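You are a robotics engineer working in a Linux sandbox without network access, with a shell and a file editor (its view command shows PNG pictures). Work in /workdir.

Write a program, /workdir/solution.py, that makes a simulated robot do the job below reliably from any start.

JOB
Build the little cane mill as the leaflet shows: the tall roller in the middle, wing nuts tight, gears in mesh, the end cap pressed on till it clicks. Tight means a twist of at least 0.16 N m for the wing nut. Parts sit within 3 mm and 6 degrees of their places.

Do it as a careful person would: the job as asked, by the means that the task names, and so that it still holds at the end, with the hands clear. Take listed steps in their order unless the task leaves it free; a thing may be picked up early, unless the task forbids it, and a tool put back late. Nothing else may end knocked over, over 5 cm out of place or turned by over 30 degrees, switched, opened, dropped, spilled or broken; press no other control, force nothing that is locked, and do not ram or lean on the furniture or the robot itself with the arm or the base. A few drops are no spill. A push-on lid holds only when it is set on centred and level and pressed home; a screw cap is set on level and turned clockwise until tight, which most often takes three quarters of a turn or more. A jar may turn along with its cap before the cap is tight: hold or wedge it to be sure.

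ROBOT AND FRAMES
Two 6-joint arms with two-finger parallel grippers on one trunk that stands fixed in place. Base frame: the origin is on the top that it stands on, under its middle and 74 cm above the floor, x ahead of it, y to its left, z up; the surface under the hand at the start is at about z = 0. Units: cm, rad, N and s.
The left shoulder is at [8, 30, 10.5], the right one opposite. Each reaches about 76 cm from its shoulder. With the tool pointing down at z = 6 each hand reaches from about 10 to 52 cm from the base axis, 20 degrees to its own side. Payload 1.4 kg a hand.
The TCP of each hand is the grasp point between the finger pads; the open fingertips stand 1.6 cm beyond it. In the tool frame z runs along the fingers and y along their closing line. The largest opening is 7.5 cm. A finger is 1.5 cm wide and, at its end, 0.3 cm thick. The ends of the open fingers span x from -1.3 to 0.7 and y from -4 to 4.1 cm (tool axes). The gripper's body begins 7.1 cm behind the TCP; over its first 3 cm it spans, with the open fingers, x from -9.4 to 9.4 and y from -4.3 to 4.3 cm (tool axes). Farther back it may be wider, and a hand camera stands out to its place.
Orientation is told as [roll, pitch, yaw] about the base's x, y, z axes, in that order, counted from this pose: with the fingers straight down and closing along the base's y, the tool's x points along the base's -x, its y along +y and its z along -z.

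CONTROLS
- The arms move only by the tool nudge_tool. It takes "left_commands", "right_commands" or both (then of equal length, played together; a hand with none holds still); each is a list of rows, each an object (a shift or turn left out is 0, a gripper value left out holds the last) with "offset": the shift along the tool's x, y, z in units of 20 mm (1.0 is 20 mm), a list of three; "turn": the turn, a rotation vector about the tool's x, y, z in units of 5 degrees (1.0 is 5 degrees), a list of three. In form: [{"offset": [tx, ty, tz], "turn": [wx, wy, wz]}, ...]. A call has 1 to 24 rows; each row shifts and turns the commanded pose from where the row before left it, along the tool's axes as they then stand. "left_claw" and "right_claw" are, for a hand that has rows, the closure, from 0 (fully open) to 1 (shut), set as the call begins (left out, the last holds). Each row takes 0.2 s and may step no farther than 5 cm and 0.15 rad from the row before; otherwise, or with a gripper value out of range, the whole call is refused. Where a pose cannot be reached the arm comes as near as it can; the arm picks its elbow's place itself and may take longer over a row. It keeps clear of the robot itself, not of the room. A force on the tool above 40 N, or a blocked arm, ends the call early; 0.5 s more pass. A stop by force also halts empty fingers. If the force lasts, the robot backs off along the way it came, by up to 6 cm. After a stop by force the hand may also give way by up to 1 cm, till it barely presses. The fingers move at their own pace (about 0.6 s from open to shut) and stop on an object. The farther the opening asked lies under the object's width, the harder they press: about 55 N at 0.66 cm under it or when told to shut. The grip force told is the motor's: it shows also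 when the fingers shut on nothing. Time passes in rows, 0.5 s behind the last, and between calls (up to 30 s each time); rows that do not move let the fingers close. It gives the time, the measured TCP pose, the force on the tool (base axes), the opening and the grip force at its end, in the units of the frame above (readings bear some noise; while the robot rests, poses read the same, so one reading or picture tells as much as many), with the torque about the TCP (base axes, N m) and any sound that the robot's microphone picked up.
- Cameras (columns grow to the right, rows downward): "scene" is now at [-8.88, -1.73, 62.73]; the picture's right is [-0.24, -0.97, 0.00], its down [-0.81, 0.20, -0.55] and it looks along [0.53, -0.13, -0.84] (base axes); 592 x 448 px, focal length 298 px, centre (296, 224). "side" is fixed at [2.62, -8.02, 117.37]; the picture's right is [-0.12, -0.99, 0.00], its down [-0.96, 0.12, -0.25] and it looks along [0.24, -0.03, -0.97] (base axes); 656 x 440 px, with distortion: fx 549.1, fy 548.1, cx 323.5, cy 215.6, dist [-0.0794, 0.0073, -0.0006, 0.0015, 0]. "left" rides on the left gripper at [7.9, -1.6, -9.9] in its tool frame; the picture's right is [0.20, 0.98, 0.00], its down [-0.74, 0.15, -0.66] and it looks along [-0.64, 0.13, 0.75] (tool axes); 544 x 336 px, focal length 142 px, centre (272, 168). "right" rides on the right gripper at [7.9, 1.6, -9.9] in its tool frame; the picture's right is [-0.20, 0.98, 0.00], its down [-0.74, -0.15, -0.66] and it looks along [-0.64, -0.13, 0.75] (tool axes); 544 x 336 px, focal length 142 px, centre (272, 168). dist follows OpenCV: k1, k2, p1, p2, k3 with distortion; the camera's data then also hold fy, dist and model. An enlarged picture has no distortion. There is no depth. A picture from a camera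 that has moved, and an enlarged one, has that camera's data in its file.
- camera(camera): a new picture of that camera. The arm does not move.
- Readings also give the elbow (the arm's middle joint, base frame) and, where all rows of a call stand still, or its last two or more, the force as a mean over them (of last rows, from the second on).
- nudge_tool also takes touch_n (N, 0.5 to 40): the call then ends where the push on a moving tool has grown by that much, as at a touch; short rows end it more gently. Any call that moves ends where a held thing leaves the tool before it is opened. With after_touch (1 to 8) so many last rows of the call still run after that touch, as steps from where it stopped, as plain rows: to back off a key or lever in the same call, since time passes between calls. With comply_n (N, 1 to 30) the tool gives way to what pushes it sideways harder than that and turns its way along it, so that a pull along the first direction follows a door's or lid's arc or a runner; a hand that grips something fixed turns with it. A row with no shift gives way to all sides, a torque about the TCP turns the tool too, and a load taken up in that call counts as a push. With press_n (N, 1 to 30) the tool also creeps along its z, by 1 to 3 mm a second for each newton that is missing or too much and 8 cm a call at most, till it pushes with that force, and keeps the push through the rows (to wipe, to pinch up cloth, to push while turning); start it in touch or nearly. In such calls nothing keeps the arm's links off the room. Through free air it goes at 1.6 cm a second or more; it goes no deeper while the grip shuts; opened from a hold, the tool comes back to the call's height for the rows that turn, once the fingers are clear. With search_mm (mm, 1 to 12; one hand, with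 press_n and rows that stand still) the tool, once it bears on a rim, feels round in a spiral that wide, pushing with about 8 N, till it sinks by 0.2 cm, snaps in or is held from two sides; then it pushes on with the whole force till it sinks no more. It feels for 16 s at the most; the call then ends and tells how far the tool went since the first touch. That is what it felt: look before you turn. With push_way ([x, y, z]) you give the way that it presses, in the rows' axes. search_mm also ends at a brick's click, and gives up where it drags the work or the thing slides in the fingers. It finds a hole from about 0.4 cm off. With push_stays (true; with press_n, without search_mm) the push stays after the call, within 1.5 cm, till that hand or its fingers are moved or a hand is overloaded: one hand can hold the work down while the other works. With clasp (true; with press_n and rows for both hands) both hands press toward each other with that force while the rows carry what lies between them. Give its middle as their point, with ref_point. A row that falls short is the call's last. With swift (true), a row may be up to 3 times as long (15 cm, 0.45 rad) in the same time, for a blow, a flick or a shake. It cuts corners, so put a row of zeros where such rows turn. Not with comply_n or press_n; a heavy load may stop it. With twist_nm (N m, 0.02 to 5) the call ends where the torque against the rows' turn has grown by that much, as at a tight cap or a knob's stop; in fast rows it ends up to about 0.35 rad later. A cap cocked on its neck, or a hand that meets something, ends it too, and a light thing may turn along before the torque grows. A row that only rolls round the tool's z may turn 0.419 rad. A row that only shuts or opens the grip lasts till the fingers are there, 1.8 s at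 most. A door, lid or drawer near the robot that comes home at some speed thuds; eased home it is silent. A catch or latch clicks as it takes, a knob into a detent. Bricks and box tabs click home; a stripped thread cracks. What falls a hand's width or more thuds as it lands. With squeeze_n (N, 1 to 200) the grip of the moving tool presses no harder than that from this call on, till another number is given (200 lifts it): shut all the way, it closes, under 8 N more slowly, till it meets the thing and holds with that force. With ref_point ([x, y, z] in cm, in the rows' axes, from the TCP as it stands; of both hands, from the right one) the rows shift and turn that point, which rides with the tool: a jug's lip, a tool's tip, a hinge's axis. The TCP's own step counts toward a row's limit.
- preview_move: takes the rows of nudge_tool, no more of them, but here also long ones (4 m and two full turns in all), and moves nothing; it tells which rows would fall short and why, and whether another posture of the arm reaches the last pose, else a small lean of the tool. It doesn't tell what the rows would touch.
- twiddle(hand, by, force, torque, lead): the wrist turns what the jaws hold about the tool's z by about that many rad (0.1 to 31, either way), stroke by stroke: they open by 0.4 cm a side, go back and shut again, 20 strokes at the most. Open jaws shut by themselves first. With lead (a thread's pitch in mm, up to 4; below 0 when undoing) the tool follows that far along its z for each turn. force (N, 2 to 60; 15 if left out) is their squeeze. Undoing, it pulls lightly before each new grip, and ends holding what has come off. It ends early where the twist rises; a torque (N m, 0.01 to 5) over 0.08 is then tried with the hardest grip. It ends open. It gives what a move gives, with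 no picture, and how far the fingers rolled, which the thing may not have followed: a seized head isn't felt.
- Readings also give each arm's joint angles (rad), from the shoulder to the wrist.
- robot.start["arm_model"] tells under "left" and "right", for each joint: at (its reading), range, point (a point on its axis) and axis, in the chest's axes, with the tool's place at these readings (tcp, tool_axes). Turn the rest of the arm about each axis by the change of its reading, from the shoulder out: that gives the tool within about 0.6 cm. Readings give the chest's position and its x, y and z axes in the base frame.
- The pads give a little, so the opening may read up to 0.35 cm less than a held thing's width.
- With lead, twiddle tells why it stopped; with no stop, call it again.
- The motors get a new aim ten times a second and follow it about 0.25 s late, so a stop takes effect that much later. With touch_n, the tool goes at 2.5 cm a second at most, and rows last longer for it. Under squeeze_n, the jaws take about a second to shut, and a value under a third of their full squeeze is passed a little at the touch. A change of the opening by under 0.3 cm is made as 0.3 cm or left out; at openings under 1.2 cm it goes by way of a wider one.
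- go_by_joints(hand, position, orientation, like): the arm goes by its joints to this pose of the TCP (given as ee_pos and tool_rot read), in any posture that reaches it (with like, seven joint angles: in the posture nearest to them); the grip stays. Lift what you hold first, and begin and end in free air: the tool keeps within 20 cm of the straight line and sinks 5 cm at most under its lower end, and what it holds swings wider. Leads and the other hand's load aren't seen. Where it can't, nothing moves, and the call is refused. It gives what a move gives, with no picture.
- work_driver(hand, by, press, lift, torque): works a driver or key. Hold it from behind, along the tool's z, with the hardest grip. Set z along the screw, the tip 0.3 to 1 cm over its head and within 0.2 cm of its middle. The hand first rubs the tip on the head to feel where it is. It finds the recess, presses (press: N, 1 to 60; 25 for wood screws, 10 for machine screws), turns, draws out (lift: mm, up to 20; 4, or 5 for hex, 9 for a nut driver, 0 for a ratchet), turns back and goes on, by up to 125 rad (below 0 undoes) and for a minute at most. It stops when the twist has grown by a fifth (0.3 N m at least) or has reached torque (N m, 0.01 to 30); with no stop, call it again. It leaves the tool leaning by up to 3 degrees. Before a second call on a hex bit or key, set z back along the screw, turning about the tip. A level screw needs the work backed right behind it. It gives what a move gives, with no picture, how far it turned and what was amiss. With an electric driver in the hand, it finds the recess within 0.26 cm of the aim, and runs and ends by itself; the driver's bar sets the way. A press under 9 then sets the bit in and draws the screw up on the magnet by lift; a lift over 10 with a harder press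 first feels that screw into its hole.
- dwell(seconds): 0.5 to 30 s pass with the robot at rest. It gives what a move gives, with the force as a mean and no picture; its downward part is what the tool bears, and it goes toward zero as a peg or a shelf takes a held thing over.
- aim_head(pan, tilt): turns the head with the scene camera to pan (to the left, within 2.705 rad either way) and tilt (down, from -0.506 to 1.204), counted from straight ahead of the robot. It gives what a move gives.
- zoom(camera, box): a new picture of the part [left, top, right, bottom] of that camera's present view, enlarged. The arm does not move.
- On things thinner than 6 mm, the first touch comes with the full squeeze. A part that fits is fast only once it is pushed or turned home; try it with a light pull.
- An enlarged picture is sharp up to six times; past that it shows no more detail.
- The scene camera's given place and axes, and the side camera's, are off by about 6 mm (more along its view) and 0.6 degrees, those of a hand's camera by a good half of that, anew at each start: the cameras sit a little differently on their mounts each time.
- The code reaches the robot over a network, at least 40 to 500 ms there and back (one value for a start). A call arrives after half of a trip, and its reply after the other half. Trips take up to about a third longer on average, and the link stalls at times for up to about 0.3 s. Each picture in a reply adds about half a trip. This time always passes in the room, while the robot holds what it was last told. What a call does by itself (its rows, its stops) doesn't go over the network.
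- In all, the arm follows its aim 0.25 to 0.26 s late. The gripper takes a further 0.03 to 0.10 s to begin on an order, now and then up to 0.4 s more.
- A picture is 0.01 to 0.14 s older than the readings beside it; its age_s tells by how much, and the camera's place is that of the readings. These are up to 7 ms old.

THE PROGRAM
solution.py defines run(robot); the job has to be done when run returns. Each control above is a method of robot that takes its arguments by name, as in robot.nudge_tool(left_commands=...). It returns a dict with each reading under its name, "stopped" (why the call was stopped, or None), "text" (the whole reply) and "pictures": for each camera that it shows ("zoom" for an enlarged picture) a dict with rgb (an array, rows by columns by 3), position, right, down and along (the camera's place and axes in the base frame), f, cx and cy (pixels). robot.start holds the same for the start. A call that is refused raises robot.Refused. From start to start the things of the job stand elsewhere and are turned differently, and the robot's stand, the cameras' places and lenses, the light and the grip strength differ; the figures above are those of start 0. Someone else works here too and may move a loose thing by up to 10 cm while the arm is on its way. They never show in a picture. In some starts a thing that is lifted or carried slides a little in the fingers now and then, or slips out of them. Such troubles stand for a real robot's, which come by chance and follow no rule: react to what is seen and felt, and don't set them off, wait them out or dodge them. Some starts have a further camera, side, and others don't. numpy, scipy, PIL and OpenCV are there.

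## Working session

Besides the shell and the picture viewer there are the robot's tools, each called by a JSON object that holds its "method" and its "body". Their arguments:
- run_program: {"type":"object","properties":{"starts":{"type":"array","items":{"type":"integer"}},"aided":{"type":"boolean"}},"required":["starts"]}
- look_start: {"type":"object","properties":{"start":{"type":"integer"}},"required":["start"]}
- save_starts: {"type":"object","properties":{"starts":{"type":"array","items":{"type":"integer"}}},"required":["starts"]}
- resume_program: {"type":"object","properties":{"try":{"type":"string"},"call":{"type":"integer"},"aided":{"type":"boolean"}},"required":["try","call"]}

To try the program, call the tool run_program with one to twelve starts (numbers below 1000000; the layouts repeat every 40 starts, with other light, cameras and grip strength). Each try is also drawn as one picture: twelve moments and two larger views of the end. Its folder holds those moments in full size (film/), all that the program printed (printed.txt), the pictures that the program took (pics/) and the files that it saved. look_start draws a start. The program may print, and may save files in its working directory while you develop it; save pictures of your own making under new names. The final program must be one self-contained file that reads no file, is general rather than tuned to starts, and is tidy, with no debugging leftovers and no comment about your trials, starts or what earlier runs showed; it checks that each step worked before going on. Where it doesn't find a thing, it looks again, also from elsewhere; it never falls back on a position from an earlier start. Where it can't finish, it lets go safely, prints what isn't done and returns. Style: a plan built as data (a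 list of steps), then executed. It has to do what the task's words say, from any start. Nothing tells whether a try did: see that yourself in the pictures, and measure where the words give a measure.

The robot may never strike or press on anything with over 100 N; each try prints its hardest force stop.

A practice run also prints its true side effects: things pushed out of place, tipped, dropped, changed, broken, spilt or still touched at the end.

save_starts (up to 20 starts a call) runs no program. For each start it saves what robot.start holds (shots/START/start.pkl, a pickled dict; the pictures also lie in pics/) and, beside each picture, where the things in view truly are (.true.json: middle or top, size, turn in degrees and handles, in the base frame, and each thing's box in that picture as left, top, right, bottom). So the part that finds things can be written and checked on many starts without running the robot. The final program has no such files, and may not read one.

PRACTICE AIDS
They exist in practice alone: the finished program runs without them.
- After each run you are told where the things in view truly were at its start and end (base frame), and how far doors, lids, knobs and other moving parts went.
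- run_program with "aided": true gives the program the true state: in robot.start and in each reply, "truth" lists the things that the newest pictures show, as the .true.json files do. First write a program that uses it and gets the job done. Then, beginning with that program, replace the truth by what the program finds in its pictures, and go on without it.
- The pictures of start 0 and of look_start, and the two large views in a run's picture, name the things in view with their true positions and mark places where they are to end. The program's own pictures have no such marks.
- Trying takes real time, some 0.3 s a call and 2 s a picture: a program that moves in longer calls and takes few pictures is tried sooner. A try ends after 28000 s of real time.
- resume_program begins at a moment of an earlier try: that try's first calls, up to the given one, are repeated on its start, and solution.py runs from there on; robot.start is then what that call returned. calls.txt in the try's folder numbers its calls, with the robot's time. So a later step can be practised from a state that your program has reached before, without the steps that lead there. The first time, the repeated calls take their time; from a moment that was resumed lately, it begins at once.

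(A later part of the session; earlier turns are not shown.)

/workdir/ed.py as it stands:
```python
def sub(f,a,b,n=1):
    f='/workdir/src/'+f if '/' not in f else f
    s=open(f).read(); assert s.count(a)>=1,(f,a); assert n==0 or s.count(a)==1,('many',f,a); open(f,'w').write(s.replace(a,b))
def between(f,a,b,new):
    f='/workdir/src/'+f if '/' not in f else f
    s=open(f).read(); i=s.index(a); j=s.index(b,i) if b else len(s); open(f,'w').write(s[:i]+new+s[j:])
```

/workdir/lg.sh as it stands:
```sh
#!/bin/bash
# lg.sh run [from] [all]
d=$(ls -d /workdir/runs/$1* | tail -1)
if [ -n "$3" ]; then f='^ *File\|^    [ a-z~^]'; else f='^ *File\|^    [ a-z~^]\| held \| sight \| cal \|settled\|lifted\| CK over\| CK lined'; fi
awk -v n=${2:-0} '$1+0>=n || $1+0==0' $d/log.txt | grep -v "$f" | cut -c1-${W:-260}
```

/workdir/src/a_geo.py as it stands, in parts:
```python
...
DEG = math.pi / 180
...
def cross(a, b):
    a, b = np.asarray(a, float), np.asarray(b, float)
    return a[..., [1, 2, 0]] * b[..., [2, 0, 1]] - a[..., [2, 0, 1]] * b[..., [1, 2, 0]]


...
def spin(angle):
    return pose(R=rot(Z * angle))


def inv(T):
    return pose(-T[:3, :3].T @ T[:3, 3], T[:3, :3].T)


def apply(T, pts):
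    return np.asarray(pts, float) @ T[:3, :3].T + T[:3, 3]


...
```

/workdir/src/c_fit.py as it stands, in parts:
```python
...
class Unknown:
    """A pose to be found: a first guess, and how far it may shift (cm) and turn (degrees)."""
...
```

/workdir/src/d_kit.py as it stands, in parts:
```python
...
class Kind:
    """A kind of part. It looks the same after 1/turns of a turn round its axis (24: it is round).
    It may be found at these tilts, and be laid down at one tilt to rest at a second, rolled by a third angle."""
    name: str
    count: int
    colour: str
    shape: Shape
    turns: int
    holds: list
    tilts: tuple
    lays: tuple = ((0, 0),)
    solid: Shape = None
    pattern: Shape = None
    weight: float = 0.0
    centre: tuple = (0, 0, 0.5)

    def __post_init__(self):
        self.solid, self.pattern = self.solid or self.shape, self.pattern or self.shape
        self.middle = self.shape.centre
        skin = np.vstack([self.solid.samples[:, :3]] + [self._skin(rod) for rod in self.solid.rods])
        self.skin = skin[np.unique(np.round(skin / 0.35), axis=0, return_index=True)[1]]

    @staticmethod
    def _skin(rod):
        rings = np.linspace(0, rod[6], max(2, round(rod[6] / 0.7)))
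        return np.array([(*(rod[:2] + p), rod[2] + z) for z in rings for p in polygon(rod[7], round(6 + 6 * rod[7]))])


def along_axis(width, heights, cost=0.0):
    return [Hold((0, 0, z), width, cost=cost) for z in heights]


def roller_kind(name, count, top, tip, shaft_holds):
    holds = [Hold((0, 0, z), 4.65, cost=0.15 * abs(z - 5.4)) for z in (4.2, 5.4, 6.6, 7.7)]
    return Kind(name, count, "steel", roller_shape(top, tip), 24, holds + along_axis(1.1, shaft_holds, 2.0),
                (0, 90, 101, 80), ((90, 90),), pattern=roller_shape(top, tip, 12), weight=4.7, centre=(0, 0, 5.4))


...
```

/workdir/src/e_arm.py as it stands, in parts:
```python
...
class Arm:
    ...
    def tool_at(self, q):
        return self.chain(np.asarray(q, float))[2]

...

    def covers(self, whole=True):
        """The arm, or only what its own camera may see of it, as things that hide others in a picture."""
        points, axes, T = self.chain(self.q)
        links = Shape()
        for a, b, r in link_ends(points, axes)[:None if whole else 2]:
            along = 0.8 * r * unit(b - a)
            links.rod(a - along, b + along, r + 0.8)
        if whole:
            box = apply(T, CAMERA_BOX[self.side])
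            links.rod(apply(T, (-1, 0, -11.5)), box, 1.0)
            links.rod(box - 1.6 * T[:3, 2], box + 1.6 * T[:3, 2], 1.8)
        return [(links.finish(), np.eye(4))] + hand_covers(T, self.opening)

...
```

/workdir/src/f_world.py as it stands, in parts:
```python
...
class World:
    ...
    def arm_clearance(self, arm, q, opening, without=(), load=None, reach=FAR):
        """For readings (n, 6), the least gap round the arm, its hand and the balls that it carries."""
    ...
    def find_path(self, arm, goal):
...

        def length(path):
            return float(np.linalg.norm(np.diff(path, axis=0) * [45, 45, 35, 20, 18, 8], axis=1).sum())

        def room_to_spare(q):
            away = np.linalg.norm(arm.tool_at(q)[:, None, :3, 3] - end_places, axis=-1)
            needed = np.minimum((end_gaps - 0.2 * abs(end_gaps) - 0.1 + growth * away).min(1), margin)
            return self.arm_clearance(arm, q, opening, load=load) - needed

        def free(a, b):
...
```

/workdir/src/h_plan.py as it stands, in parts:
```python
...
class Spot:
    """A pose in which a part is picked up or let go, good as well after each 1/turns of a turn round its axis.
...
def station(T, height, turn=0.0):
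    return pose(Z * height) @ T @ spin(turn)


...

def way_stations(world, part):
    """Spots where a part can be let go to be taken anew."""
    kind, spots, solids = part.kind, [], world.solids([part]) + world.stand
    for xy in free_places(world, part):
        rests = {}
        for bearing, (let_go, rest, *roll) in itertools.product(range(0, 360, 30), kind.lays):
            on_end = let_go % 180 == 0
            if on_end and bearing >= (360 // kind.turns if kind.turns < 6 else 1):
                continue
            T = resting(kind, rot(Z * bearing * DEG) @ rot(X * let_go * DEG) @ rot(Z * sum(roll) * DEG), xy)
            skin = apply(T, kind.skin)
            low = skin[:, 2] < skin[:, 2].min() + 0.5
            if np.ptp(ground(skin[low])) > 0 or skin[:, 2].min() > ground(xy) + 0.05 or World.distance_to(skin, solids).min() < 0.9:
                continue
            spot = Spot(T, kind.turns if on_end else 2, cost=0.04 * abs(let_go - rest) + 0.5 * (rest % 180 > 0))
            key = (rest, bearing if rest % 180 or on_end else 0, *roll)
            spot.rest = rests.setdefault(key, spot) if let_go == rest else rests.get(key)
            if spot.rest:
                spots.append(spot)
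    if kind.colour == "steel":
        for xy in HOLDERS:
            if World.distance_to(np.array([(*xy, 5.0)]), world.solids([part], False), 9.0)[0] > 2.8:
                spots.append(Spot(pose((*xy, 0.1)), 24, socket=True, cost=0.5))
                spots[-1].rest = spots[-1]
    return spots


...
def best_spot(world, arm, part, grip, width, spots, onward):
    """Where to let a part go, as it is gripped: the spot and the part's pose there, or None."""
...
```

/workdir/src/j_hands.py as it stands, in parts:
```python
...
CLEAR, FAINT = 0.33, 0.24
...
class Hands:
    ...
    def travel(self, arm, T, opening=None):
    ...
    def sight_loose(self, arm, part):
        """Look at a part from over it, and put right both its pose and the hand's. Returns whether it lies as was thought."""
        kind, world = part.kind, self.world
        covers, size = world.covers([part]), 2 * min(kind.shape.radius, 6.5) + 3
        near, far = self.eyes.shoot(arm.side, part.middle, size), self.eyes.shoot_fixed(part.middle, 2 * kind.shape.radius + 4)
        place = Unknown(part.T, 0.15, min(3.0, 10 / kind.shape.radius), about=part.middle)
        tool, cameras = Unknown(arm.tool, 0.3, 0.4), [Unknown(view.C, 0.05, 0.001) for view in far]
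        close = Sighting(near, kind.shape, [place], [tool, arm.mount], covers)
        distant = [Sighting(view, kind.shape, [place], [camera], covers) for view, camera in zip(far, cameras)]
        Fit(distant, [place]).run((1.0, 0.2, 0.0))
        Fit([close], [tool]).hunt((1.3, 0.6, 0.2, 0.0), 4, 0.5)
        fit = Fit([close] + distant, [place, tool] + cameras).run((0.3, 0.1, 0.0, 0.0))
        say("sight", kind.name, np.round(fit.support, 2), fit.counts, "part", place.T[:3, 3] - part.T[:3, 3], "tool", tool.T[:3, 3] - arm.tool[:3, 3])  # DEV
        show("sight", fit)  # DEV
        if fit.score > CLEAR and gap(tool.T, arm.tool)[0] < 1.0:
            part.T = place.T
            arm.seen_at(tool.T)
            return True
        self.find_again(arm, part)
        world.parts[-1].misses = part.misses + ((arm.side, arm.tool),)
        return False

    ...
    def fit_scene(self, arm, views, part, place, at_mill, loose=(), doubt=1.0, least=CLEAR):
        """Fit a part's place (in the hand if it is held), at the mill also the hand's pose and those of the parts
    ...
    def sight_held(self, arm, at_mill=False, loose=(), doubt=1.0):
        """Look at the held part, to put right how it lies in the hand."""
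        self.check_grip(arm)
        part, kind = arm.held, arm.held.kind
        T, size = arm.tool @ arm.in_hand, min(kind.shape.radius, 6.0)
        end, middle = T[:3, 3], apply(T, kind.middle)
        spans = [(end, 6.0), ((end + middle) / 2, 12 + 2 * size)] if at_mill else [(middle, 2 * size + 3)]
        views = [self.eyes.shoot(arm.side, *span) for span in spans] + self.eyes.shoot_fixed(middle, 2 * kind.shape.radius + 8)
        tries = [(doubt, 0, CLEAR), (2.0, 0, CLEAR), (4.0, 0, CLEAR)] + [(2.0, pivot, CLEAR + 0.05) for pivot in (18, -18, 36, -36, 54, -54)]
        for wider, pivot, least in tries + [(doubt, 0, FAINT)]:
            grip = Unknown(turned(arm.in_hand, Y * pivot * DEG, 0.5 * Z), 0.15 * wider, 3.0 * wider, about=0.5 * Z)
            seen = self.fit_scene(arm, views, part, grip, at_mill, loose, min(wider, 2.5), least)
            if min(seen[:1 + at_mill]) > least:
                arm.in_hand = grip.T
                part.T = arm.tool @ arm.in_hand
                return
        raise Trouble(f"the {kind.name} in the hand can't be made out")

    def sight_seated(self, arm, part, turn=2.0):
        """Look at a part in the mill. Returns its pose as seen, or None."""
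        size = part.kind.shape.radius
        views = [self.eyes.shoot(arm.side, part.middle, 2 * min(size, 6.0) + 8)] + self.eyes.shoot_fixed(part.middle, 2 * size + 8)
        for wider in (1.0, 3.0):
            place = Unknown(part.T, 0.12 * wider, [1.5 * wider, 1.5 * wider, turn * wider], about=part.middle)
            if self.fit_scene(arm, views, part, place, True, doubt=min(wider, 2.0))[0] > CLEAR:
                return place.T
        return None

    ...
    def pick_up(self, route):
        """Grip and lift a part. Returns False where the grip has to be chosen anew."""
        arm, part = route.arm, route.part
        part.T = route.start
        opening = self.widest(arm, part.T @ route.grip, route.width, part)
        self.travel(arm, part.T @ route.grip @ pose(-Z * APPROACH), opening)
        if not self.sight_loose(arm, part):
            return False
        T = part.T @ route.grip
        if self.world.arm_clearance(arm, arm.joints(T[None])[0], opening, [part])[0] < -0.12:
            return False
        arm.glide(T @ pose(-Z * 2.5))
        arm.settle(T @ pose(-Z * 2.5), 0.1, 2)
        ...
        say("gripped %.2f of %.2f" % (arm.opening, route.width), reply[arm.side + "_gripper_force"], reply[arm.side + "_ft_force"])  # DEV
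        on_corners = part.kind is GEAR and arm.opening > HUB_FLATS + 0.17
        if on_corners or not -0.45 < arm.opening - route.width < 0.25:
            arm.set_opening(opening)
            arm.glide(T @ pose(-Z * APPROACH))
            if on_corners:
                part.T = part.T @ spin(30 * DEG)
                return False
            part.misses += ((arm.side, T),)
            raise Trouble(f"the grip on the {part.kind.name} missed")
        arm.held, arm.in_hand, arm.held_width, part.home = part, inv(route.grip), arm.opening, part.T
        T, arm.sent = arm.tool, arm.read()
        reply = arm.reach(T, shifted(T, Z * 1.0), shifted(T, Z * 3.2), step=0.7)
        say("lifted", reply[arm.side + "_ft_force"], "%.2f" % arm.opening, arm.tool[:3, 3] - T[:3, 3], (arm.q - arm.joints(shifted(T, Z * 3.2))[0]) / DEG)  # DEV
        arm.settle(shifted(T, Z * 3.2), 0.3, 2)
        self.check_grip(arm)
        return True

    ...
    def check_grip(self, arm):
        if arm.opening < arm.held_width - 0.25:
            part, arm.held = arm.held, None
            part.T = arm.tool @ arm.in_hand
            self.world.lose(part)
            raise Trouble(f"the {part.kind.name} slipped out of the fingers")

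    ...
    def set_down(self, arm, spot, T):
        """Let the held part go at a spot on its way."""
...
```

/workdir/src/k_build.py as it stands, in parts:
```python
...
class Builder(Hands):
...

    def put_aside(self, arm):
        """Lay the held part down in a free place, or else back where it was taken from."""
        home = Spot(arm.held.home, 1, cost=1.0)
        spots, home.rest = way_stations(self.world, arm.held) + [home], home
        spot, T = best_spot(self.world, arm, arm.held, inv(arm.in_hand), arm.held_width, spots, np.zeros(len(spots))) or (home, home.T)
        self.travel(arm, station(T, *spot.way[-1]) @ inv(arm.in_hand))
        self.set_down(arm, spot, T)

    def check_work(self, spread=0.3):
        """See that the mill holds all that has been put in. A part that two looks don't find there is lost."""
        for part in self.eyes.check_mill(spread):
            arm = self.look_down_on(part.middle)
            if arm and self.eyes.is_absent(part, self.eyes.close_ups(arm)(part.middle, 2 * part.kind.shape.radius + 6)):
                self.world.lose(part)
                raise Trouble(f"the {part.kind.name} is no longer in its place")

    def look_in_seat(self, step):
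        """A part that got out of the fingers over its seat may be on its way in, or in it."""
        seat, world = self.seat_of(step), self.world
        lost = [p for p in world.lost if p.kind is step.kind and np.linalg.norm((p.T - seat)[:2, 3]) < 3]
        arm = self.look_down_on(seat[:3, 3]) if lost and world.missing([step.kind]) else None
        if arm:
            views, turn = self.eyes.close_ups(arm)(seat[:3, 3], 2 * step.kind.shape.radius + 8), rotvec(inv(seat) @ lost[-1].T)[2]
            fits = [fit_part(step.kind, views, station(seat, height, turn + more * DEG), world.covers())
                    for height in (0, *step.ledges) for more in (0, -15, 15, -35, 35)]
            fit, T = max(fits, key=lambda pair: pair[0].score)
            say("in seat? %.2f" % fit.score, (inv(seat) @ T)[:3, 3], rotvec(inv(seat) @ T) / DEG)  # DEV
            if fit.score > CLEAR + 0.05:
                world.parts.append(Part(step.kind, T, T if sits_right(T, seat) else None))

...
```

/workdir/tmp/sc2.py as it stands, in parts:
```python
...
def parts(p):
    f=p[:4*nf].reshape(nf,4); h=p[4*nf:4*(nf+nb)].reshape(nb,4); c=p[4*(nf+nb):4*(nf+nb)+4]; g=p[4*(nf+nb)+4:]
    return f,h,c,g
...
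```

```bash
cd /workdir && grep -n "roll)" src/h_plan.py && grep -n "90, 90, 19" src/d_kit.py && grep -n "opening) - 0.25" src/e_arm.py && cat src/a_geo.py | sed -n 1,181p
```

```text
146:        for bearing, (let_go, rest, *roll) in itertools.product(range(0, 360, 30), kind.lays):
150:            T = resting(kind, rot(Z * bearing * DEG) @ rot(X * let_go * DEG) @ rot(Z * sum(roll) * DEG), xy)
156:            key = (rest, bearing if rest % 180 or on_end else 0, *roll)
241:           (0, 25, 48, 90, 125, 180), ((0, 0), (15, 0), (28, 0), (40, 0), (90, 90, 19), (90, 90, -19)))
189:        truly = body_clearance(self.side, apply(back, points), axes @ back[:3, :3].T, back @ T, opening) - 0.25
import copy
import itertools
import math
import re
from dataclasses import dataclass
from functools import lru_cache

import cv2
import numpy as np
from scipy import ndimage, optimize, spatial
from scipy.spatial.transform import Rotation

# ---------------------------------------------------------------- rigid motions (cm, rad)

X, Y, Z = np.eye(3)
DEG = math.pi / 180
TOOL_DOWN = np.diag([-1.0, 1.0, -1.0])


def unit(v):
    v = np.asarray(v, float)
    return v / max(np.linalg.norm(v), 1e-12)


def cross(a, b):
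    a, b = np.asarray(a, float), np.asarray(b, float)
    return a[..., [1, 2, 0]] * b[..., [2, 0, 1]] - a[..., [2, 0, 1]] * b[..., [1, 2, 0]]


def rot(v):
    """Rotation matrix of a rotation vector."""
    return cv2.Rodrigues(np.asarray(v, float).reshape(3, 1))[0]


def rotvec(R):
    return Rotation.from_matrix(R[:3, :3]).as_rotvec()


def pose(p=(0, 0, 0), R=None):
    T = np.eye(4)
    T[:3, 3] = p
    if R is not None:
        T[:3, :3] = R
    return T


def spin(angle):
    return pose(R=rot(Z * angle))


def inv(T):
    return pose(-T[:3, :3].T @ T[:3, 3], T[:3, :3].T)


def apply(T, pts):
    return np.asarray(pts, float) @ T[:3, :3].T + T[:3, 3]


def shifted(T, d):
    return pose(T[:3, 3] + d, T[:3, :3])


def turned(T, v, about):
    """T turned by the rotation vector v round the point `about`."""
    R = rot(v)
    return pose(about + R @ (T[:3, 3] - about), R @ T[:3, :3])


def blend(A, B, s):
    R = A[:3, :3] @ rot(s * rotvec(A[:3, :3].T @ B[:3, :3]))
    return pose(A[:3, 3] + s * (B[:3, 3] - A[:3, 3]), R)


def gap(A, B):
    """Distance and angle between two poses."""
    return np.linalg.norm(A[:3, 3] - B[:3, 3]), np.linalg.norm(rotvec(A[:3, :3].T @ B[:3, :3]))


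def alike(A, B, far=0.7, turn=7 * DEG):
    return all(np.less(gap(A, B), (far, turn)))


def swing(a, b):
    """The shortest rotation vector that takes direction a to b."""
    axis = cross(a, b)
    if np.linalg.norm(axis) < 1e-9 and np.dot(a, b) < 0:
        return math.pi * unit(cross(a, X if abs(a[0]) < 0.9 else Y))
    return unit(axis) * math.atan2(np.linalg.norm(axis), np.dot(a, b))


def angle_between(a, b):
    return math.atan2(np.linalg.norm(cross(a, b)), np.dot(a, b))


def wrap(angle, period=2 * math.pi):
    return (angle + period / 2) % period - period / 2


def heading(v):
    return math.atan2(v[1], v[0])


def frame(p, z, y):
    """Pose at p with the given z axis, its y axis as near to y as can be."""
    z = unit(z)
    x = unit(cross(y, z))
    return pose(p, np.column_stack([x, cross(z, x), z]))


# ---------------------------------------------------------------- the arms' kinematics

ARM_BASE = {"left": np.array([6.0, 30.0, 10.5]), "right": np.array([6.0, -30.0, 10.5])}
SHOULDER_OUT, UPPER_ARM, FOREARM, FOREARM_BEND = 2.0, 26.4, 25.224, 0.2402
WRIST_LINK, HAND_LENGTH, HAND_OFFSET = 7.4, 16.63, 4.4
JOINT_LOW = np.array([-2.58, -1.53, 0.035, -1.535, -1.535, -2.059])
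JOINT_HIGH = np.array([2.58, 2.05, 3.05, 1.535, 1.535, 2.059])


def _turns(axis, a):
    R = np.zeros(np.shape(a) + (3, 3))
    i, j = (axis + 1) % 3, (axis + 2) % 3
    R[..., axis, axis] = 1
    R[..., i, i] = R[..., j, j] = np.cos(a)
    R[..., j, i] = np.sin(a)
    R[..., i, j] = -np.sin(a)
    return R


def chain(side, q):
    """Joint points (..., 6, 3), joint axes (..., 6, 3) and the tool pose (..., 4, 4)."""
    q = np.asarray(q, float)
    R1 = _turns(2, q[..., 0])
    out, across = R1[..., 0], R1[..., 1]
    up = np.broadcast_to(Z, out.shape)

    def along(angle):
        return out * np.sin(angle)[..., None] + up * np.cos(angle)[..., None]

    pitch = q[..., 1] + q[..., 2] + q[..., 3]
    base = np.broadcast_to(ARM_BASE[side], out.shape)
    shoulder = base + SHOULDER_OUT * out
    elbow = shoulder + UPPER_ARM * along(q[..., 1])
    bend = elbow + FOREARM * along(q[..., 1] + q[..., 2] - FOREARM_BEND)
    wrist = bend + WRIST_LINK * along(pitch)
    R4 = R1 @ _turns(1, pitch)
    R = R4 @ _turns(0, q[..., 4]) @ _turns(2, q[..., 5])
    T = np.zeros(q.shape[:-1] + (4, 4))
    T[..., :3, :3], T[..., 3, 3] = R, 1
    T[..., :3, 3] = wrist + HAND_LENGTH * R[..., 2] + HAND_OFFSET * R[..., 0]
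    points = np.stack([base, shoulder, elbow, bend, wrist, wrist], -2)
    axes = np.stack([up, across, across, across, R4[..., 0], R[..., 2]], -2)
    return points, axes, T


def joints_for(side, T):
    """Joint angles (..., 6) for tool poses (..., 4, 4), and how far inside their limits they lie."""
    x, z = T[..., :3, 0], T[..., :3, 2]
    w = T[..., :3, 3] - HAND_LENGTH * z - HAND_OFFSET * x - ARM_BASE[side]
    q1 = np.arctan2(w[..., 1], w[..., 0])
    c, s = np.cos(q1), np.sin(q1)
    pitch = np.arctan2(z[..., 0] * c + z[..., 1] * s, z[..., 2]) % (2 * math.pi)
    pitch = np.where(pitch > 5.5, pitch - 2 * math.pi, pitch)
    q5 = np.arcsin(np.clip(z[..., 0] * s - z[..., 1] * c, -1, 1))
    r = np.hypot(w[..., 0], w[..., 1]) - SHOULDER_OUT - WRIST_LINK * np.sin(pitch)
    h = w[..., 2] - WRIST_LINK * np.cos(pitch)
    fold = (r * r + h * h - UPPER_ARM ** 2 - FOREARM ** 2) / (2 * UPPER_ARM * FOREARM)
    knee = np.arccos(np.clip(fold, -1, 1))
    q2 = np.arctan2(r, h) - np.arctan2(FOREARM * np.sin(knee), UPPER_ARM + FOREARM * np.cos(knee))
    q3 = knee + FOREARM_BEND
    R5 = _turns(2, q1) @ _turns(1, pitch) @ _turns(0, q5)
    q6 = np.arctan2((R5[..., 1] * x).sum(-1), (R5[..., 0] * x).sum(-1))
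    q = np.stack([q1, q2, q3, pitch - q2 - q3, q5, q6], -1)
    room = np.minimum(q - JOINT_LOW, JOINT_HIGH - q).min(-1)
    return q, np.minimum(room, np.where(fold < 1, knee - 0.25, -fold))


def read_pose(reply, side):
    R = Rotation.from_euler("xyz", reply[side + "_tool_rot"]).as_matrix() @ TOOL_DOWN
    return pose(reply[side + "_ee_pos"], R)
```

```bash
cd /workdir && W=200 ./lg.sh 044_start171 330 | head -70
```

```text
 331  891    still gear 0.59 [261, 300] [-0.    0.    0.01]
 333  892    still spacer 0.58 [295, 295] [ 0.01  0.   -0.02]
 335  893    still spacer 0.62 [295, 295] [ 0.02  0.01 -0.04]
 349  904    [ 2.9 34.   1.2] bush score 0.55 worth 15.0 [ 2.83 33.67  1.3 ] 90
 355  910 sort king roller [23.75 11.15  1.14] ['30.5', '24.0']
 355  910 sort side roller [18.63 36.92  5.87] ['16.4', '19.7']
 355  910 sort side roller [19.91 30.1   5.92] ['18.6', '22.0']
 355  910 CK step put in the left bush
 355  921 route put in the left bush left 8.2 [ 2.83 33.67  1.3 ] tilt 90 w 2.80 lean 30 [0.   0.73 2.04]
 366  938 at grip None [-0.03 -0.03  0.1 ] open 4.59/4.60 [1.7, 1.0, 0.6]
 367  939 gripped 2.63 of 2.80 52.7 [1.0, 0.0, -0.5]
 378  967    down 0 [0.05 0.05 1.99] [ 0.26  0.16 -0.07] [0.7, 0.0, 1.6] 
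 379  969    down 0 [0.11 0.   0.73] [ 0.01 -0.04  0.09] [-0.4, 3.0, 1.3] 
 380  971    down 0 [ 0.1  -0.07 -0.06] [-0.16 -0.07  0.04] [-0.7, 0.9, 2.2] 
 381  972    down 3 [ 0.07 -0.08 -0.12] [ 0.13 -0.07  0.08] [-0.7, 2.8, 4.2] 
 383  975 opened [-0.15  0.11  0.08] [-0.35 -0.3   0.11]
 384  977 route put in the left bush right 2.1 [-18.     4.    -0.05] tilt 0 w 2.80 lean 10 [0.   0.28 3.22]
 396  997 at grip None [-0.01  0.01  0.04] open 4.60/4.60 [-1.4, -1.9, 0.3]
 397  999 gripped 2.68 of 2.80 53.6 [0.3, 0.1, 0.7]
 409 1014   off [-0.01 -0.07  1.26] [0.58 0.08 0.  ]
 415 1021   off [ 0.05 -0.01  0.3 ] [-0.23 -0.01  0.  ]
 416 1023    down 0 [-0.03 -0.03  1.15] [-0.05 -0.2  -0.13] [-0.4, -1.7, 0.7] 
 417 1025    down 0 [-0.02 -0.    0.07] [-0.08 -0.08 -0.02] [-0.2, -0.5, 1.2] 
 418 1029    down 3 [ 0.01 -0.05  0.02] [-0.05 -0.2  -0.13] [3.4, 2.3, 8.8] 
 420 1036 opened [ 0.02 -0.02 -0.05] [-0.   -0.11 -0.  ]
 424 1041 seen bush [0.63 0.54] [0.63 0.66 0.41] [295, 253, 17] place [-0.    0.    0.02] [-0.48  0.04  0.  ] tool [ 0.02 -0.03  0.01] 0.1
 425 1042 TRUE [([32.5, -12.0, 3.5], -72.0, 0), ([32.5, -7.0, 3.5], 16.0, 0), ([32.5, -17.0, 3.5], 173.0, 0)]
 427 1044 mill 0.62 [450, 343] [-0.03 -0.    0.  ] -0.03
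 427 1044 CK step put in the tall roller
 427 1050 route put in the tall roller right 2.5 [23.75 11.14  1.14] tilt 90 w 4.65 lean 42 [ 0.   -0.38  6.03]
 439 1065 at grip None [-0.05 -0.05  0.09] open 5.17/5.20 [-5.2, -2.4, 3.1]
 440 1066 gripped 4.60 of 4.65 53.1 [-7.8, -2.4, 1.7]
 455 1088   off [-0.15 -0.06  0.86] [-0.   -0.14  0.  ]
 462 1094   off [-0.01 -0.1   0.31] [-0.27 -0.09  0.  ]
 463 1096    down 0 [0.   0.09 1.73] [ 0.06  0.27 -0.23] [0.2, 0.2, -3.4] 
 464 1100    down 0 [0.   0.07 0.55] [ 0.04  0.09 -0.03] [0.4, 4.0, -4.4] 
 465 1103    down 0 [-0.02  0.08 -0.03] [ 0.04  0.08 -0.03] [0.1, 0.1, -3.5] 
 466 1107    down 3 [-0.14  0.12 -0.17] [ 0.35  0.37 -0.13] [0.2, -2.0, -4.2] 
 468 1113 opened [-0.19 -0.02  0.01] [ 0.03 -0.46 -0.08]
 472 1116 seen king roller [0.55 0.58] [0.55 0.   0.55] [450, 0, 286] place [-0.03  0.   -0.11] [ 0.17  0.05 -0.  ] tool [ 0.08 -0.07  0.11] 0.3
 473 1117 TRUE [([51.1, 24.9, 7.1], 158.0, 0), ([32.4, -12.0, 10.2], 143.0, 0), ([52.4, 18.1, 7.1], -175.0, 0)]
 475 1118 mill 0.66 [0, 450] [-0.02  0.   -0.  ] 0.03
 475 1118 CK step put in the right roller
 475 1122 route put in the right roller left 4.6 [18.64 36.92  5.87] tilt 0 w 1.10 lean 40 [ 0.    0.17 11.  ]
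 484 1137 at grip None [ 0.03  0.01 -0.04] open 2.93/2.90 [3.4, 2.3, 1.2]
 485 1140 gripped 1.13 of 1.10 53.3 [0.0, 1.0, 0.5]
 497 1168 TROUBLE the side roller has shifted in the fingers 
 497 1168 CK step put in the right roller
 497 1168 TROUBLE the left arm doesn't reach there 
 497 1168 CK step put in the right roller
 497 1169 TROUBLE the left arm doesn't reach there 
 497 1169 CK step put in the right roller
 497 1169 TROUBLE the left arm doesn't reach there 
 497 1169 CK step put in the right roller
 497 1169 TROUBLE the left arm doesn't reach there 
 497 1169 CK step put in the right roller
 497 1169 TROUBLE the left arm doesn't reach there 
 497 1169 GAVE UP Traceback (most recent call last):
<run_path>.Trouble: the left arm doesn't reach there

 499 1175 END
```

```bash
cd /workdir && python3 - <<'E'
from ed import *
# C: keep a hanging part from pivoting
sub('src/e_arm.py', '''    def covers(self, whole=True):''', '''    def droop(self, q):
        """The torque (N m) with which the held part's weight tries to pivot it between the pads."""
        if not self.held:
            return np.zeros(len(q))
        lever = apply(self.in_hand, self.held.kind.centre) / 100
        return abs(self.tool_at(q)[:, 2, :3] @ cross(lever, Y)) * self.held.kind.weight

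    def covers(self, whole=True):''')
sub('src/f_world.py', '''
        def length(path):''', '''        most_droop = max(0.11, arm.droop(ends).max() + 0.02)

        def length(path):''')
sub('src/f_world.py', "            return self.arm_clearance(arm, q, opening, load=load) - needed\n",
 "            return np.minimum(self.arm_clearance(arm, q, opening, load=load) - needed, most_droop - arm.droop(q))\n")
sub('src/d_kit.py', "along_axis(1.1, shaft_holds, 2.0)", "along_axis(1.1, shaft_holds, 3.5)")
# B: remember a grip till it has worked
sub('src/j_hands.py', '''        part.T = route.start
        opening =''', '''        part.T, part.misses = route.start, part.misses + ((arm.side, route.start @ route.grip),)
        opening =''')
sub('src/j_hands.py', "        world.parts[-1].misses = part.misses + ((arm.side, arm.tool),)\n", "        world.parts[-1].misses = part.misses\n")
sub('src/j_hands.py', '''            part.misses += ((arm.side, T),)
''', '')
sub('src/j_hands.py', '''        self.check_grip(arm)
        return True

    def shove''', '''        self.check_grip(arm)
        part.misses = ()
        return True

    def shove''')
# D: a last resort for laying down
sub('src/h_plan.py', '''def way_stations(world, part):
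    """Spots where a part can be let go to be taken anew."""''', '''def way_stations(world, part, lays=None):
    """Spots where a part can be let go to be taken anew."""''')
sub('src/h_plan.py', "range(0, 360, 30), kind.lays)", "range(0, 360, 30), lays or kind.lays)")
between('src/k_build.py', "    def put_aside(self, arm):", "    def check_work(", '''    def put_aside(self, arm):
        """Lay the held part down in a free place or where it was taken from, or else as flat as the grip allows."""
        world, part, grip, home = self.world, arm.held, inv(arm.in_hand), Spot(arm.held.home, 1, cost=1.0)
        spots, home.rest = way_stations(world, part) + [home], home
        found = best_spot(world, arm, part, grip, arm.held_width, spots, np.zeros(len(spots)))
        if not found:
            spots = way_stations(world, part, [(tilt, tilt) for tilt in range(5, 180, 10)])
            heights = np.array([4 * apply(spot.T, part.kind.middle)[2] for spot in spots])
            found = best_spot(world, arm, part, grip, max(arm.held_width, 1.3), spots, heights)
        spot, T = found or (home, home.T)
        self.travel(arm, station(T, *spot.way[-1]) @ inv(arm.in_hand))
        self.set_down(arm, spot, T)

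''')
E
grep -n "def between" -A8 ed.py; sed -n '/def put_aside/,/def look_in_seat/p' src/k_build.py | tail -12; W=220 ./lg.sh 044_start166 0 all | awk '/CK step start the left wing/{f=1} f' | head -70
```

```text
4:def between(f,a,b,new):
5-    f='/workdir/src/'+f if '/' not in f else f
6-    s=open(f).read(); i=s.index(a); j=s.index(b,i) if b else len(s); open(f,'w').write(s[:i]+new+s[j:])
        self.travel(arm, station(T, *spot.way[-1]) @ inv(arm.in_hand))
        self.set_down(arm, spot, T)

    def check_work(self, spread=0.3):
        """See that the mill holds all that has been put in. A part that two looks don't find there is lost."""
        for part in self.eyes.check_mill(spread):
            arm = self.look_down_on(part.middle)
            if arm and self.eyes.is_absent(part, self.eyes.close_ups(arm)(part.middle, 2 * part.kind.shape.radius + 6)):
                self.world.lose(part)
                raise Trouble(f"the {part.kind.name} is no longer in its place")

    def look_in_seat(self, step):
 779 2413 CK step start the left wing nut
 779 2415 shove right [-15.34 -40.71  -0.49] [-1.65 -2.86  0.  ] lean 20 ['0.3', '1.2', '1.2', '1.2', '1.2', '1.3', '1.3', '1.3', '1.3', '0.7']
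 786 2425 sight wing nut [0.52 0.   0.  ] [415, 0, 0] part [ 0.01 -0.06 -0.02] tool [0.04 0.25 0.01]
 793 2444    [-16.6  -42.93  -0.49] wing nut score 0.44 worth 7.8 [-16.46 -43.31  -0.55] 125
 793 2444 TROUBLE the wing nut is no longer where it was 
 793 2444 CK step start the left wing nut
 797 2451 mill 0.64 [202, 223] [-0.04  0.02 -0.  ] -0.07
 799 2454    still crank 0.52 [300, 300] [-0.    0.01  0.02]
 801 2455    still end cap 0.68 [109, 256] [0.   0.01 0.01]
 803 2457    still gear 0.60 [251, 300] [-0.01  0.01 -0.  ]
 805 2459    still gear 0.65 [247, 300] [-0. -0. -0.]
 807 2461    still gear 0.63 [249, 300] [0.   0.01 0.  ]
 821 2475    [-16.3 -43.4   0. ] wing nut score 0.50 worth 11.2 [-16.47 -43.35  -0.52] 126
 821 2475 CK step start the left wing nut
 821 2516 route start the left wing nut right 14.8 [-16.47 -43.35  -0.52] tilt 126 w 4.15 lean 1 [0.   1.08 0.74]
 827 2537 sight wing nut [0.52 0.   0.  ] [437, 0, 0] part [-0.05 -0.03 -0.01] tool [0.2  0.13 0.03]
 832 2541 at grip None [ 0.05 -0.01 -0.06] open 5.96/6.00 [0.1, -0.4, 0.9]
 833 2543 gripped 4.06 of 4.15 59.2 [-0.1, -0.5, -0.6]
 834 2545 lifted [-0.7, 2.6, -2.5] 4.06 [-0.09  0.12  3.03] [-0.1  -0.12  0.56 -0.34  0.05  0.02]
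 837 2547 held wing nut [0.56 0.  ] [0.56 0.   0.  ] [355, 0, 0] place [0.05 0.02 0.12] [-0.05 -0.18 -0.02] tool [-0. -0. -0.] 0.0
 843 2564 held wing nut [0.52 0.  ] [0.52 0.   0.  ] [355, 0, 0] place [-0.04 -0.01  0.05] [-0.69  0.19 -0.1 ] tool [0. 0. 0.] 0.0
 844 2566    down 0 [-0.03 -0.02  1.97] [-0.12  0.42  0.13] [2.8, 5.2, 1.7] 
 845 2568    down 0 [-0.03 -0.04  0.71] [-0.12  0.42  0.13] [1.0, 1.1, 0.9] 
 846 2569    down 0 [-0.04 -0.05 -0.13] [-0.19  0.51  0.2 ] [0.2, -0.8, 0.4] 
 847 2572    down 3 [-0.16 -0.12 -0.37] [-0.53  0.47  0.2 ] [2.5, 4.0, 4.3] 
 849 2581 opened [-0.01 -0.01  0.01] [-0.01 -0.11  0.01]
 850 2622 route start the left wing nut left 6.0 [ 0.   38.    0.89] tilt 90 w 4.15 lean 40 [0.   1.06 2.38]
 857 2651 sight wing nut [0.38 0.18 0.18] [440, 437, 450] part [ 0.35 -0.15 -0.04] tool [0.13 0.17 0.49]
 860 2664    [ 0.   38.    0.89] wing nut score 0.46 worth 15.8 [ 0.42 37.58  0.77] 90
 860 2699 route start the left wing nut left 12.5 [ 0.42 37.58  0.77] tilt 90 w 4.05 lean 11 [0.37 1.29 1.74]
 865 2722 sight wing nut [0.42 0.49 0.47] [450, 425, 430] part [ 0.01  0.   -0.  ] tool [ 0.16 -0.09 -0.05]
 870 2729 at grip None [-0.08 -0.1   0.45] open 5.69/5.80 [-0.6, 1.1, -0.2]
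 871 2738 gripped 4.00 of 4.05 58.8 [1.5, -1.1, 0.7]
 872 2744 lifted [-0.2, -0.3, -3.5] 3.99 [-0.1  -0.01  2.98] [-0.05  0.14  0.37 -0.33  0.04  0.1 ]
 875 2747 held wing nut [0.48 0.  ] [0.48 0.45 0.46] [351, 309, 336] place [-0.21  0.05 -0.26] [ 0.16 -0.58 -1.78] tool [ 0.1  -0.09  0.13] 0.4
 881 2763 held wing nut [0.42 0.  ] [0.42 0.   0.28] [373, 0, 308] place [-0.07  0.02  0.1 ] [ 0.59 -0.11  4.91] tool [-0.18  0.02 -0.12] 0.2
 881 2763 CK over start the left wing nut
 885 2769 held wing nut [0.42 0.49] [0.43 0.4  0.   0.54] [366, 183, 0, 249] place [ 0.09 -0.02 -0.15] [-1.02  0.62 -3.71] tool [-0.12 -0.13 -0.14] 0.3
 885 2769   off [-0.02  0.06  0.71] [-0.7   0.21  1.12]
 890 2778 held wing nut [0.38 0.5 ] [0.39 0.38 0.   0.53] [351, 175, 0, 256] place [ 0.04 -0.01 -0.04] [ 0.49 -0.25 -0.03] tool [0.01 0.03 0.03] 0.1
 890 2779   off [-0.04  0.05  0.32] [ 0.53 -0.39  0.02]
 890 2779 CK lined
 891 2781    down 0 [-0.07 -0.01  0.64] [ 0.01  0.2  -0.13] [-0.1, -2.6, 0.9] 
 892 2785    down 0 [-0.03  0.03 -0.06] [0.07 0.29 0.1 ] [-1.9, 2.6, 2.4] 
 893 2792    down 3 [-0.04  0.07 -0.15] [-0.11 -0.12 -0.03] [3.4, -5.4, 3.2] 
 896 2821 opened [ 0.   -0.01 -0.  ] [-0.    0.06 -0.  ]
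 900 2826 seen wing nut [0.18 0.53] [0.18 0.29 0.25] [398, 439, 450] place [-0.03 -0.01 -0.06] [-0.87 -0.7   0.78] tool [ 0.09  0.04 -0.06] 0.8
 900 2827 seen wing nut [0.19 0.54] [0.19 0.29 0.26] [397, 438, 450] place [-0.03 -0.01 -0.06] [-0.69 -0.91  3.57] tool [ 0.02 -0.02  0.01] 0.2
 901 2829 TRUE [([32.5, -32.8, 13.3], 22.0, 0), ([32.5, -11.2, 14.1], 75.0, 0)]
 903 2832 mill 0.65 [181, 203] [-0.04  0.02 -0.  ] -0.07
 903 2833    still wing nut 0.27 [220, 230] [-0.08  0.01 -0.04]
 907 2841    still wing nut 0.29 [300, 271, 0] [-0.1   0.03 -0.01]
 907 2841 TROUBLE the wing nut is no longer in its place 
 907 2841 CK step start the left wing nut
 911 2850 mill 0.61 [202, 223] [-0.04  0.02 -0.  ] -0.07
 913 2852    still crank 0.53 [300, 300] [-0.01  0.01  0.02]
 915 2855    still end cap 0.68 [109, 256] [0.   0.01 0.01]
 917 2857    still gear 0.60 [251, 300] [-0.01  0.01 -0.  ]
 919 2859    still gear 0.65 [247, 300] [-0. -0. -0.]
 921 2861    still gear 0.63 [249, 300] [ 0.    0.01 -0.  ]
 926 2872 in seat? 0.32 [-0.08 -0.02 -0.  ] [-1.52 -0.23 60.7 ]
 942 2899    [-5.8 27.7  1.2] wing nut score 0.10 worth -4.8 [-6.19 27.78  1.52] 46
 944 2906    [-6.1 19.9  1.2] wing nut score 0.10 worth -4.4 [-6.89 19.31  1.92] 90
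 946 2914    [ 5.  16.   1.2] wing nut score 0.25 worth 0.5 [ 4.12 14.11  0.71] 95
 962 2942    [-5.8 27.7  1.2] wing nut score 0.09 worth -5.9 [-5.39 27.56  1.87] 90
 964 2950    [-6.1 19.9  1.2] wing nut score 0.10 worth -4.5 [-6.95 19.32  1.98] 90
 966 2959    [ 5.  16.   1.2] wing nut score 0.25 worth 0.6 [ 4.09 14.11  0.69] 95
 973 2983    [ 3.2 16.9  1.2] wing nut score 0.22 worth 0.2 [ 3.6  16.61  0.87] 86
 976 2995    [-5.5 27.4  1.2] wing nut score 0.13 worth -3.6 [-5.67 26.35  1.53] 52
 979 3007    [-5.5 19.6  1.2] wing nut score 0.09 worth -5.8 [-5.97 18.7   0.79] 88
```

```bash
cd /workdir && python3 - <<'E'
from ed import *
sub('src/j_hands.py', '''        for wider in (1.0, 3.0):
            place = Unknown(part.T, 0.12 * wider, [1.5 * wider, 1.5 * wider, turn * wider], about=part.middle)
            if self.fit_scene(arm, views, part, place, True, doubt=min(wider, 2.0))[0] > CLEAR:
                return place.T
''', '''        for wider, angle in [(1.0, 0.0)] + [(3.0, angle) for angle in part.kind.other_turns()]:
            place = Unknown(part.T @ spin(angle), 0.12 * wider, [1.5 * wider, 1.5 * wider, turn * wider], about=part.middle)
            if self.fit_scene(arm, views, part, place, True, doubt=min(wider, 2.0))[0] > CLEAR + 0.05 * (angle != 0):
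                return place.T
''')
sub('src/d_kit.py', '''    @staticmethod
    def _skin(rod):''', '''    def other_turns(self):
        """Turns round its axis that make it look different, the least first."""
        twelfths = sorted(range(-5, 7), key=abs) if self.turns < 24 else [0]
        return [k * math.pi / 6 / self.turns for k in twelfths]

    @staticmethod
    def _skin(rod):''')
sub('src/k_build.py', '''station(seat, height, turn + more * DEG), world.covers())
                    for height in (0, *step.ledges) for more in (0, -15, 15, -35, 35)]''', '''station(seat, height, turn + more), world.covers())
                    for height in (0, *step.ledges) for more in step.kind.other_turns()]''')
E
W=230 ./lg.sh 044_start194 0 all | awk '/CK step put on the bridge/{f=1} /CK step start the right/{f=0} f' | head -120
```

```text
 544 1314 CK step put on the bridge
 544 1315 route put on the bridge right 2.4 [14.99 -0.    1.34] tilt 0 w 4.60 lean 25 [0.   1.57 1.45]
 552 1329 sight bridge [0.73 0.81 0.8 ] [372, 450, 213] part [ 0.   -0.01  0.  ] tool [-0.07  0.11  0.14]
 557 1333 at grip None [ 0.06 -0.01  0.05] open 6.43/6.40 [1.1, -1.0, 1.3]
 558 1338 gripped 4.57 of 4.60 54.7 [-1.2, -0.4, -1.0]
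 559 1343 lifted [-4.4, -1.5, -4.5] 4.57 [0.04 0.11 3.18] [ 0.08  0.07 -0.04 -0.16 -0.09 -0.18]
 562 1345 held bridge [0.63 0.  ] [0.63 0.79 0.8 ] [317, 433, 170] place [-0.07 -0.01 -0.04] [ 0.08 -0.15  0.32] tool [ 0.08 -0.09 -0.01] 0.3
 566 1351 held bridge [0.71 0.  ] [0.71 0.79 0.65] [319, 425, 130] place [ 0.   -0.01  0.  ] [-0.03  0.14 -0.08] tool [-0.08  0.06  0.04] 0.2
 566 1351 CK over put on the bridge
 570 1354 held bridge [0.63 0.6 ] [0.54 0.69 0.79 0.63] [186, 336, 425, 130] place [-0.   -0.    0.01] [-0.01  0.04 -0.  ] tool [-0.08  0.06  0.09] 0.2
 570 1354   off [0.02 0.08 1.25] [ 0.02  0.48 -0.19]
 575 1359 held bridge [0.62 0.6 ] [0.52 0.68 0.79 0.67] [186, 336, 424, 128] place [-0. -0.  0.] [-0.01  0.09 -0.  ] tool [-0.01 -0.   -0.01] 0.1
 575 1359   off [0.03 0.02 0.27] [ 0.23  0.03 -0.09]
 575 1359 CK lined
 576 1361    down 0 [0.02 0.05 2.32] [0.18 0.35 0.01] [2.4, 2.2, -0.8] 
 577 1362    down 0 [-0.03  0.02  1.4 ] [0.06 0.34 0.01] [2.6, 2.9, -0.3] 
 578 1364    down 0 [-0.06  0.04  0.11] [0.06 0.34 0.12] [1.6, 1.5, -1.3] 
 582 1367 held bridge [0.63 0.48] [0.57 0.66 0.77 0.6 ] [155, 304, 421, 130] place [-0.01  0.    0.01] [-0.02  0.3   0.03] tool [ 0.03 -0.   -0.01] 0.1
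 582 1367   off [ 0.09 -0.08  0.64] [-0.01 -0.09  0.11]
 589 1373 held bridge [0.61 0.53] [0.55 0.65 0.75 0.63] [155, 304, 421, 131] place [0. 0. 0.] [0.03 0.01 0.02] tool [-0.07  0.07  0.07] 0.2
 589 1374   off [ 0.09 -0.02  0.31] [-0.04  0.02  0.02]
 589 1374 CK lined
 590 1375    down 0 [0.   0.09 2.94] [ 0.09 -0.02  0.02] [-1.0, -0.1, -3.1] 
 591 1379    down 0 [0.01 0.01 2.51] [-0.08  0.02 -0.06] [0.9, 1.8, -2.2] 
 592 1383    down 0 [-0.02  0.06  1.42] [-0.02  0.03  0.05] [2.1, 0.4, -0.4] 
 593 1391    down 0 [-0.08  0.13  0.95] [ 0.74 -0.41  0.21] [0.8, -2.5, 15.7] 
 594 1398    down 3 [-0.06  0.14  1.01] [0.38 0.04 0.21] [0.7, 0.5, 8.7] 
 595 1407    down 6 [-0.09  0.13  0.98] [ 0.21 -0.01  0.31] [-2.2, -3.0, 5.4] 
 596 1415    down 9 [-0.09  0.04  0.93] [0.1  0.03 0.16] [0.9, 0.3, 11.5] 
 597 1423    down 12 [-0.12  0.01  0.89] [-0.02 -0.13  0.21] [-1.5, -3.2, 14.4] 
 602 1438 held bridge [0.62 0.53] [0.55 0.65 0.78 0.66] [168, 317, 422, 130] place [ 0. -0. -0.] [ 0.15 -0.11 -0.08] tool [-0.02  0.    0.01] 0.2
 602 1438   off [-0.05 -0.1   0.95] [0.09 0.39 0.26]
 607 1443 held bridge [0.59 0.54] [0.55 0.61 0.75 0.61] [156, 305, 422, 130] place [-0.  0. -0.] [0.01 0.02 0.01] tool [ 0.   -0.   -0.02] 0.2
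 607 1443   off [0.05 0.06 0.29] [0.16 0.15 0.16]
 607 1443 CK lined
 608 1446    down 0 [-0.04  0.05  2.77] [0.18 0.11 0.1 ] [0.7, 0.9, -1.7] 
 609 1448    down 0 [-0.03  0.07  2.17] [ 0.17  0.11 -0.01] [1.6, 1.3, -1.4] 
 610 1453    down 0 [-0.03  0.12  0.99] [0.35 0.12 0.1 ] [3.0, 0.3, 0.8] 
 611 1459    down 0 [-0.12  0.16  0.44] [ 0.87 -0.33  0.15] [-2.6, -4.0, 12.1] 
 612 1466    down 3 [-0.15  0.13  0.47] [0.75 0.02 0.15] [0.2, -2.7, 9.5] 
 613 1473    down 6 [-0.13  0.06  0.43] [0.52 0.38 0.1 ] [-1.6, -2.5, 8.6] 
 614 1480    down 9 [-0.12  0.    0.37] [0.47 0.01 0.05] [-1.6, -0.9, 14.7] 
 615 1487    down 12 [-0.13 -0.05  0.31] [ 0.47  0.22 -0.03] [-2.4, -3.0, 18.6] 
 620 1509 held bridge [0.64 0.55] [0.53 0.7  0.77 0.67] [155, 314, 419, 132] place [-0.03 -0.   -0.03] [-2.29  0.1  -0.06] tool [ 0.06 -0.08 -0.01] 0.3
 620 1509   off [ 0.05 -0.24  0.79] [-3.05  0.08 -0.27]
 626 1523 held bridge [0.6  0.51] [0.52 0.64 0.77 0.62] [138, 300, 421, 127] place [-0.    0.    0.01] [-0.03  0.2   0.04] tool [-0.03  0.02  0.04] 0.2
 626 1523   off [ 0.01 -0.06  0.37] [-0.37 -0.14 -0.17]
 626 1523 CK lined
 627 1533    down 0 [-0.03  0.09  2.88] [-0.03  0.03  0.2 ] [0.3, 0.5, -2.2] 
 628 1540    down 0 [-0.03  0.06  2.44] [-0.03  0.25  0.17] [1.3, 1.6, -2.1] 
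 629 1549    down 0 [-0.02  0.03  1.28] [-0.04  0.19  0.04] [0.9, 1.2, -2.6] 
 630 1557    down 0 [-0.04  0.09  0.55] [ 0.37 -0.27  0.11] [0.7, -0.3, 13.0] 
 631 1563    down 0 [-0.05  0.1   0.53] [ 0.43 -0.48  0.14] [-0.4, -0.4, 14.7] 
 632 1572    down 3 [-0.04  0.13  0.55] [0.37 0.2  0.14] [-1.9, -2.0, 4.7] 
 633 1578    down 6 [-0.09  0.14  0.52] [ 0.25 -0.02  0.17] [1.9, 0.4, 11.4] 
 634 1584    down 9 [-0.03  0.08  0.48] [0.08 0.13 0.01] [-2.9, -1.6, 12.1] 
 635 1591    down 12 [-0.05  0.02  0.39] [0.08 0.13 0.01] [-2.6, -1.8, 18.6] 
 640 1611 held bridge [0.56 0.56] [0.53 0.58 0.77 0.65] [167, 308, 423, 123] place [ 0.03 -0.01  0.03] [ 3.38 -0.33 -0.14] tool [ 0.02 -0.02 -0.01] 0.2
 640 1611   off [0.12 0.25 0.69] [ 3.5  -0.42  0.57]
 647 1630 held bridge [0.62 0.55] [0.57 0.65 0.76 0.61] [157, 301, 423, 132] place [-0. -0.  0.] [ 0.02  0.01 -0.01] tool [ 0.02 -0.05 -0.05] 0.2
 647 1630   off [0.   0.03 0.2 ] [ 0.13 -0.07 -0.17]
 647 1630 CK lined
 648 1639    down 0 [-0.07  0.01  2.84] [0.04 0.08 0.11] [3.1, 0.8, 0.7] 
 649 1645    down 0 [-0.08 -0.06  2.44] [-0.01 -0.02  0.01] [1.7, 0.2, 0.6] 
 650 1653    down 0 [-0.08 -0.07  1.38] [-0.13  0.18  0.05] [0.5, 0.0, -1.5] 
 651 1660    down 0 [-0.11 -0.06  0.88] [ 0.46 -0.31  0.07] [-0.4, -3.4, 16.3] 
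 652 1667    down 3 [-0.08 -0.11  0.97] [ 0.22  0.09 -0.  ] [0.0, -1.8, 7.8] 
 653 1674    down 6 [-0.1  -0.13  0.93] [ 0.29 -0.27  0.04] [0.7, -0.9, 11.8] 
 654 1681    down 9 [-0.07 -0.21  0.86] [-0.07  0.08 -0.11] [-2.5, -3.9, 10.3] 
 655 1687    down 12 [-0.13 -0.21  0.82] [-0.07  0.08  0.  ] [-2.3, -3.8, 15.8] 
 660 1702 held bridge [0.63 0.53] [0.58 0.66 0.77 0.63] [164, 309, 423, 135] place [-0.01  0.   -0.01] [-0.09  0.13  0.04] tool [-0.04  0.08  0.02] 0.1
 660 1702   off [-0.19 -0.1   0.81] [ 0.1   0.25 -0.06]
 665 1708 held bridge [0.63 0.56] [0.58 0.65 0.74 0.65] [171, 315, 421, 134] place [ 0. -0. -0.] [ 0.01 -0.07 -0.01] tool [-0.05  0.04 -0.01] 0.1
 665 1708   off [ 0.07 -0.05  0.35] [-0.15 -0.12  0.17]
 665 1708 CK lined
 666 1711    down 0 [-0.03  0.02  2.86] [ 0.33 -0.13  0.15] [2.2, 1.8, -0.6] 
 667 1715    down 0 [-0.07  0.07  2.35] [ 0.21 -0.04  0.2 ] [1.8, 1.1, -1.3] 
 668 1721    down 0 [0.01 0.02 1.15] [ 0.33 -0.09  0.06] [1.1, 1.6, -1.0] 
 669 1727    down 0 [-0.06  0.1   0.04] [ 0.44 -0.13  0.15] [0.8, 0.4, 3.5] 
 670 1732    down 3 [-0.06  0.1  -0.01] [ 0.21 -0.04  0.26] [-0.7, -1.2, 3.7] 
 672 1739 opened [0.19 0.03 0.07] [-0.09  0.17  0.15]
 676 1742 seen bridge [0.63 0.53] [0.63 0.72 0.63] [285, 448, 138] place [-0.08 -0.01  0.03] [-0.14  0.44  0.15] tool [ 0.06  0.01 -0.06] 0.4
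 677 1744 TRUE [([27.5, -7.0, 11.8], -90.0, 0)]
 679 1745 mill 0.68 [257, 111] [-0.05 -0.   -0.  ] -0.13
```

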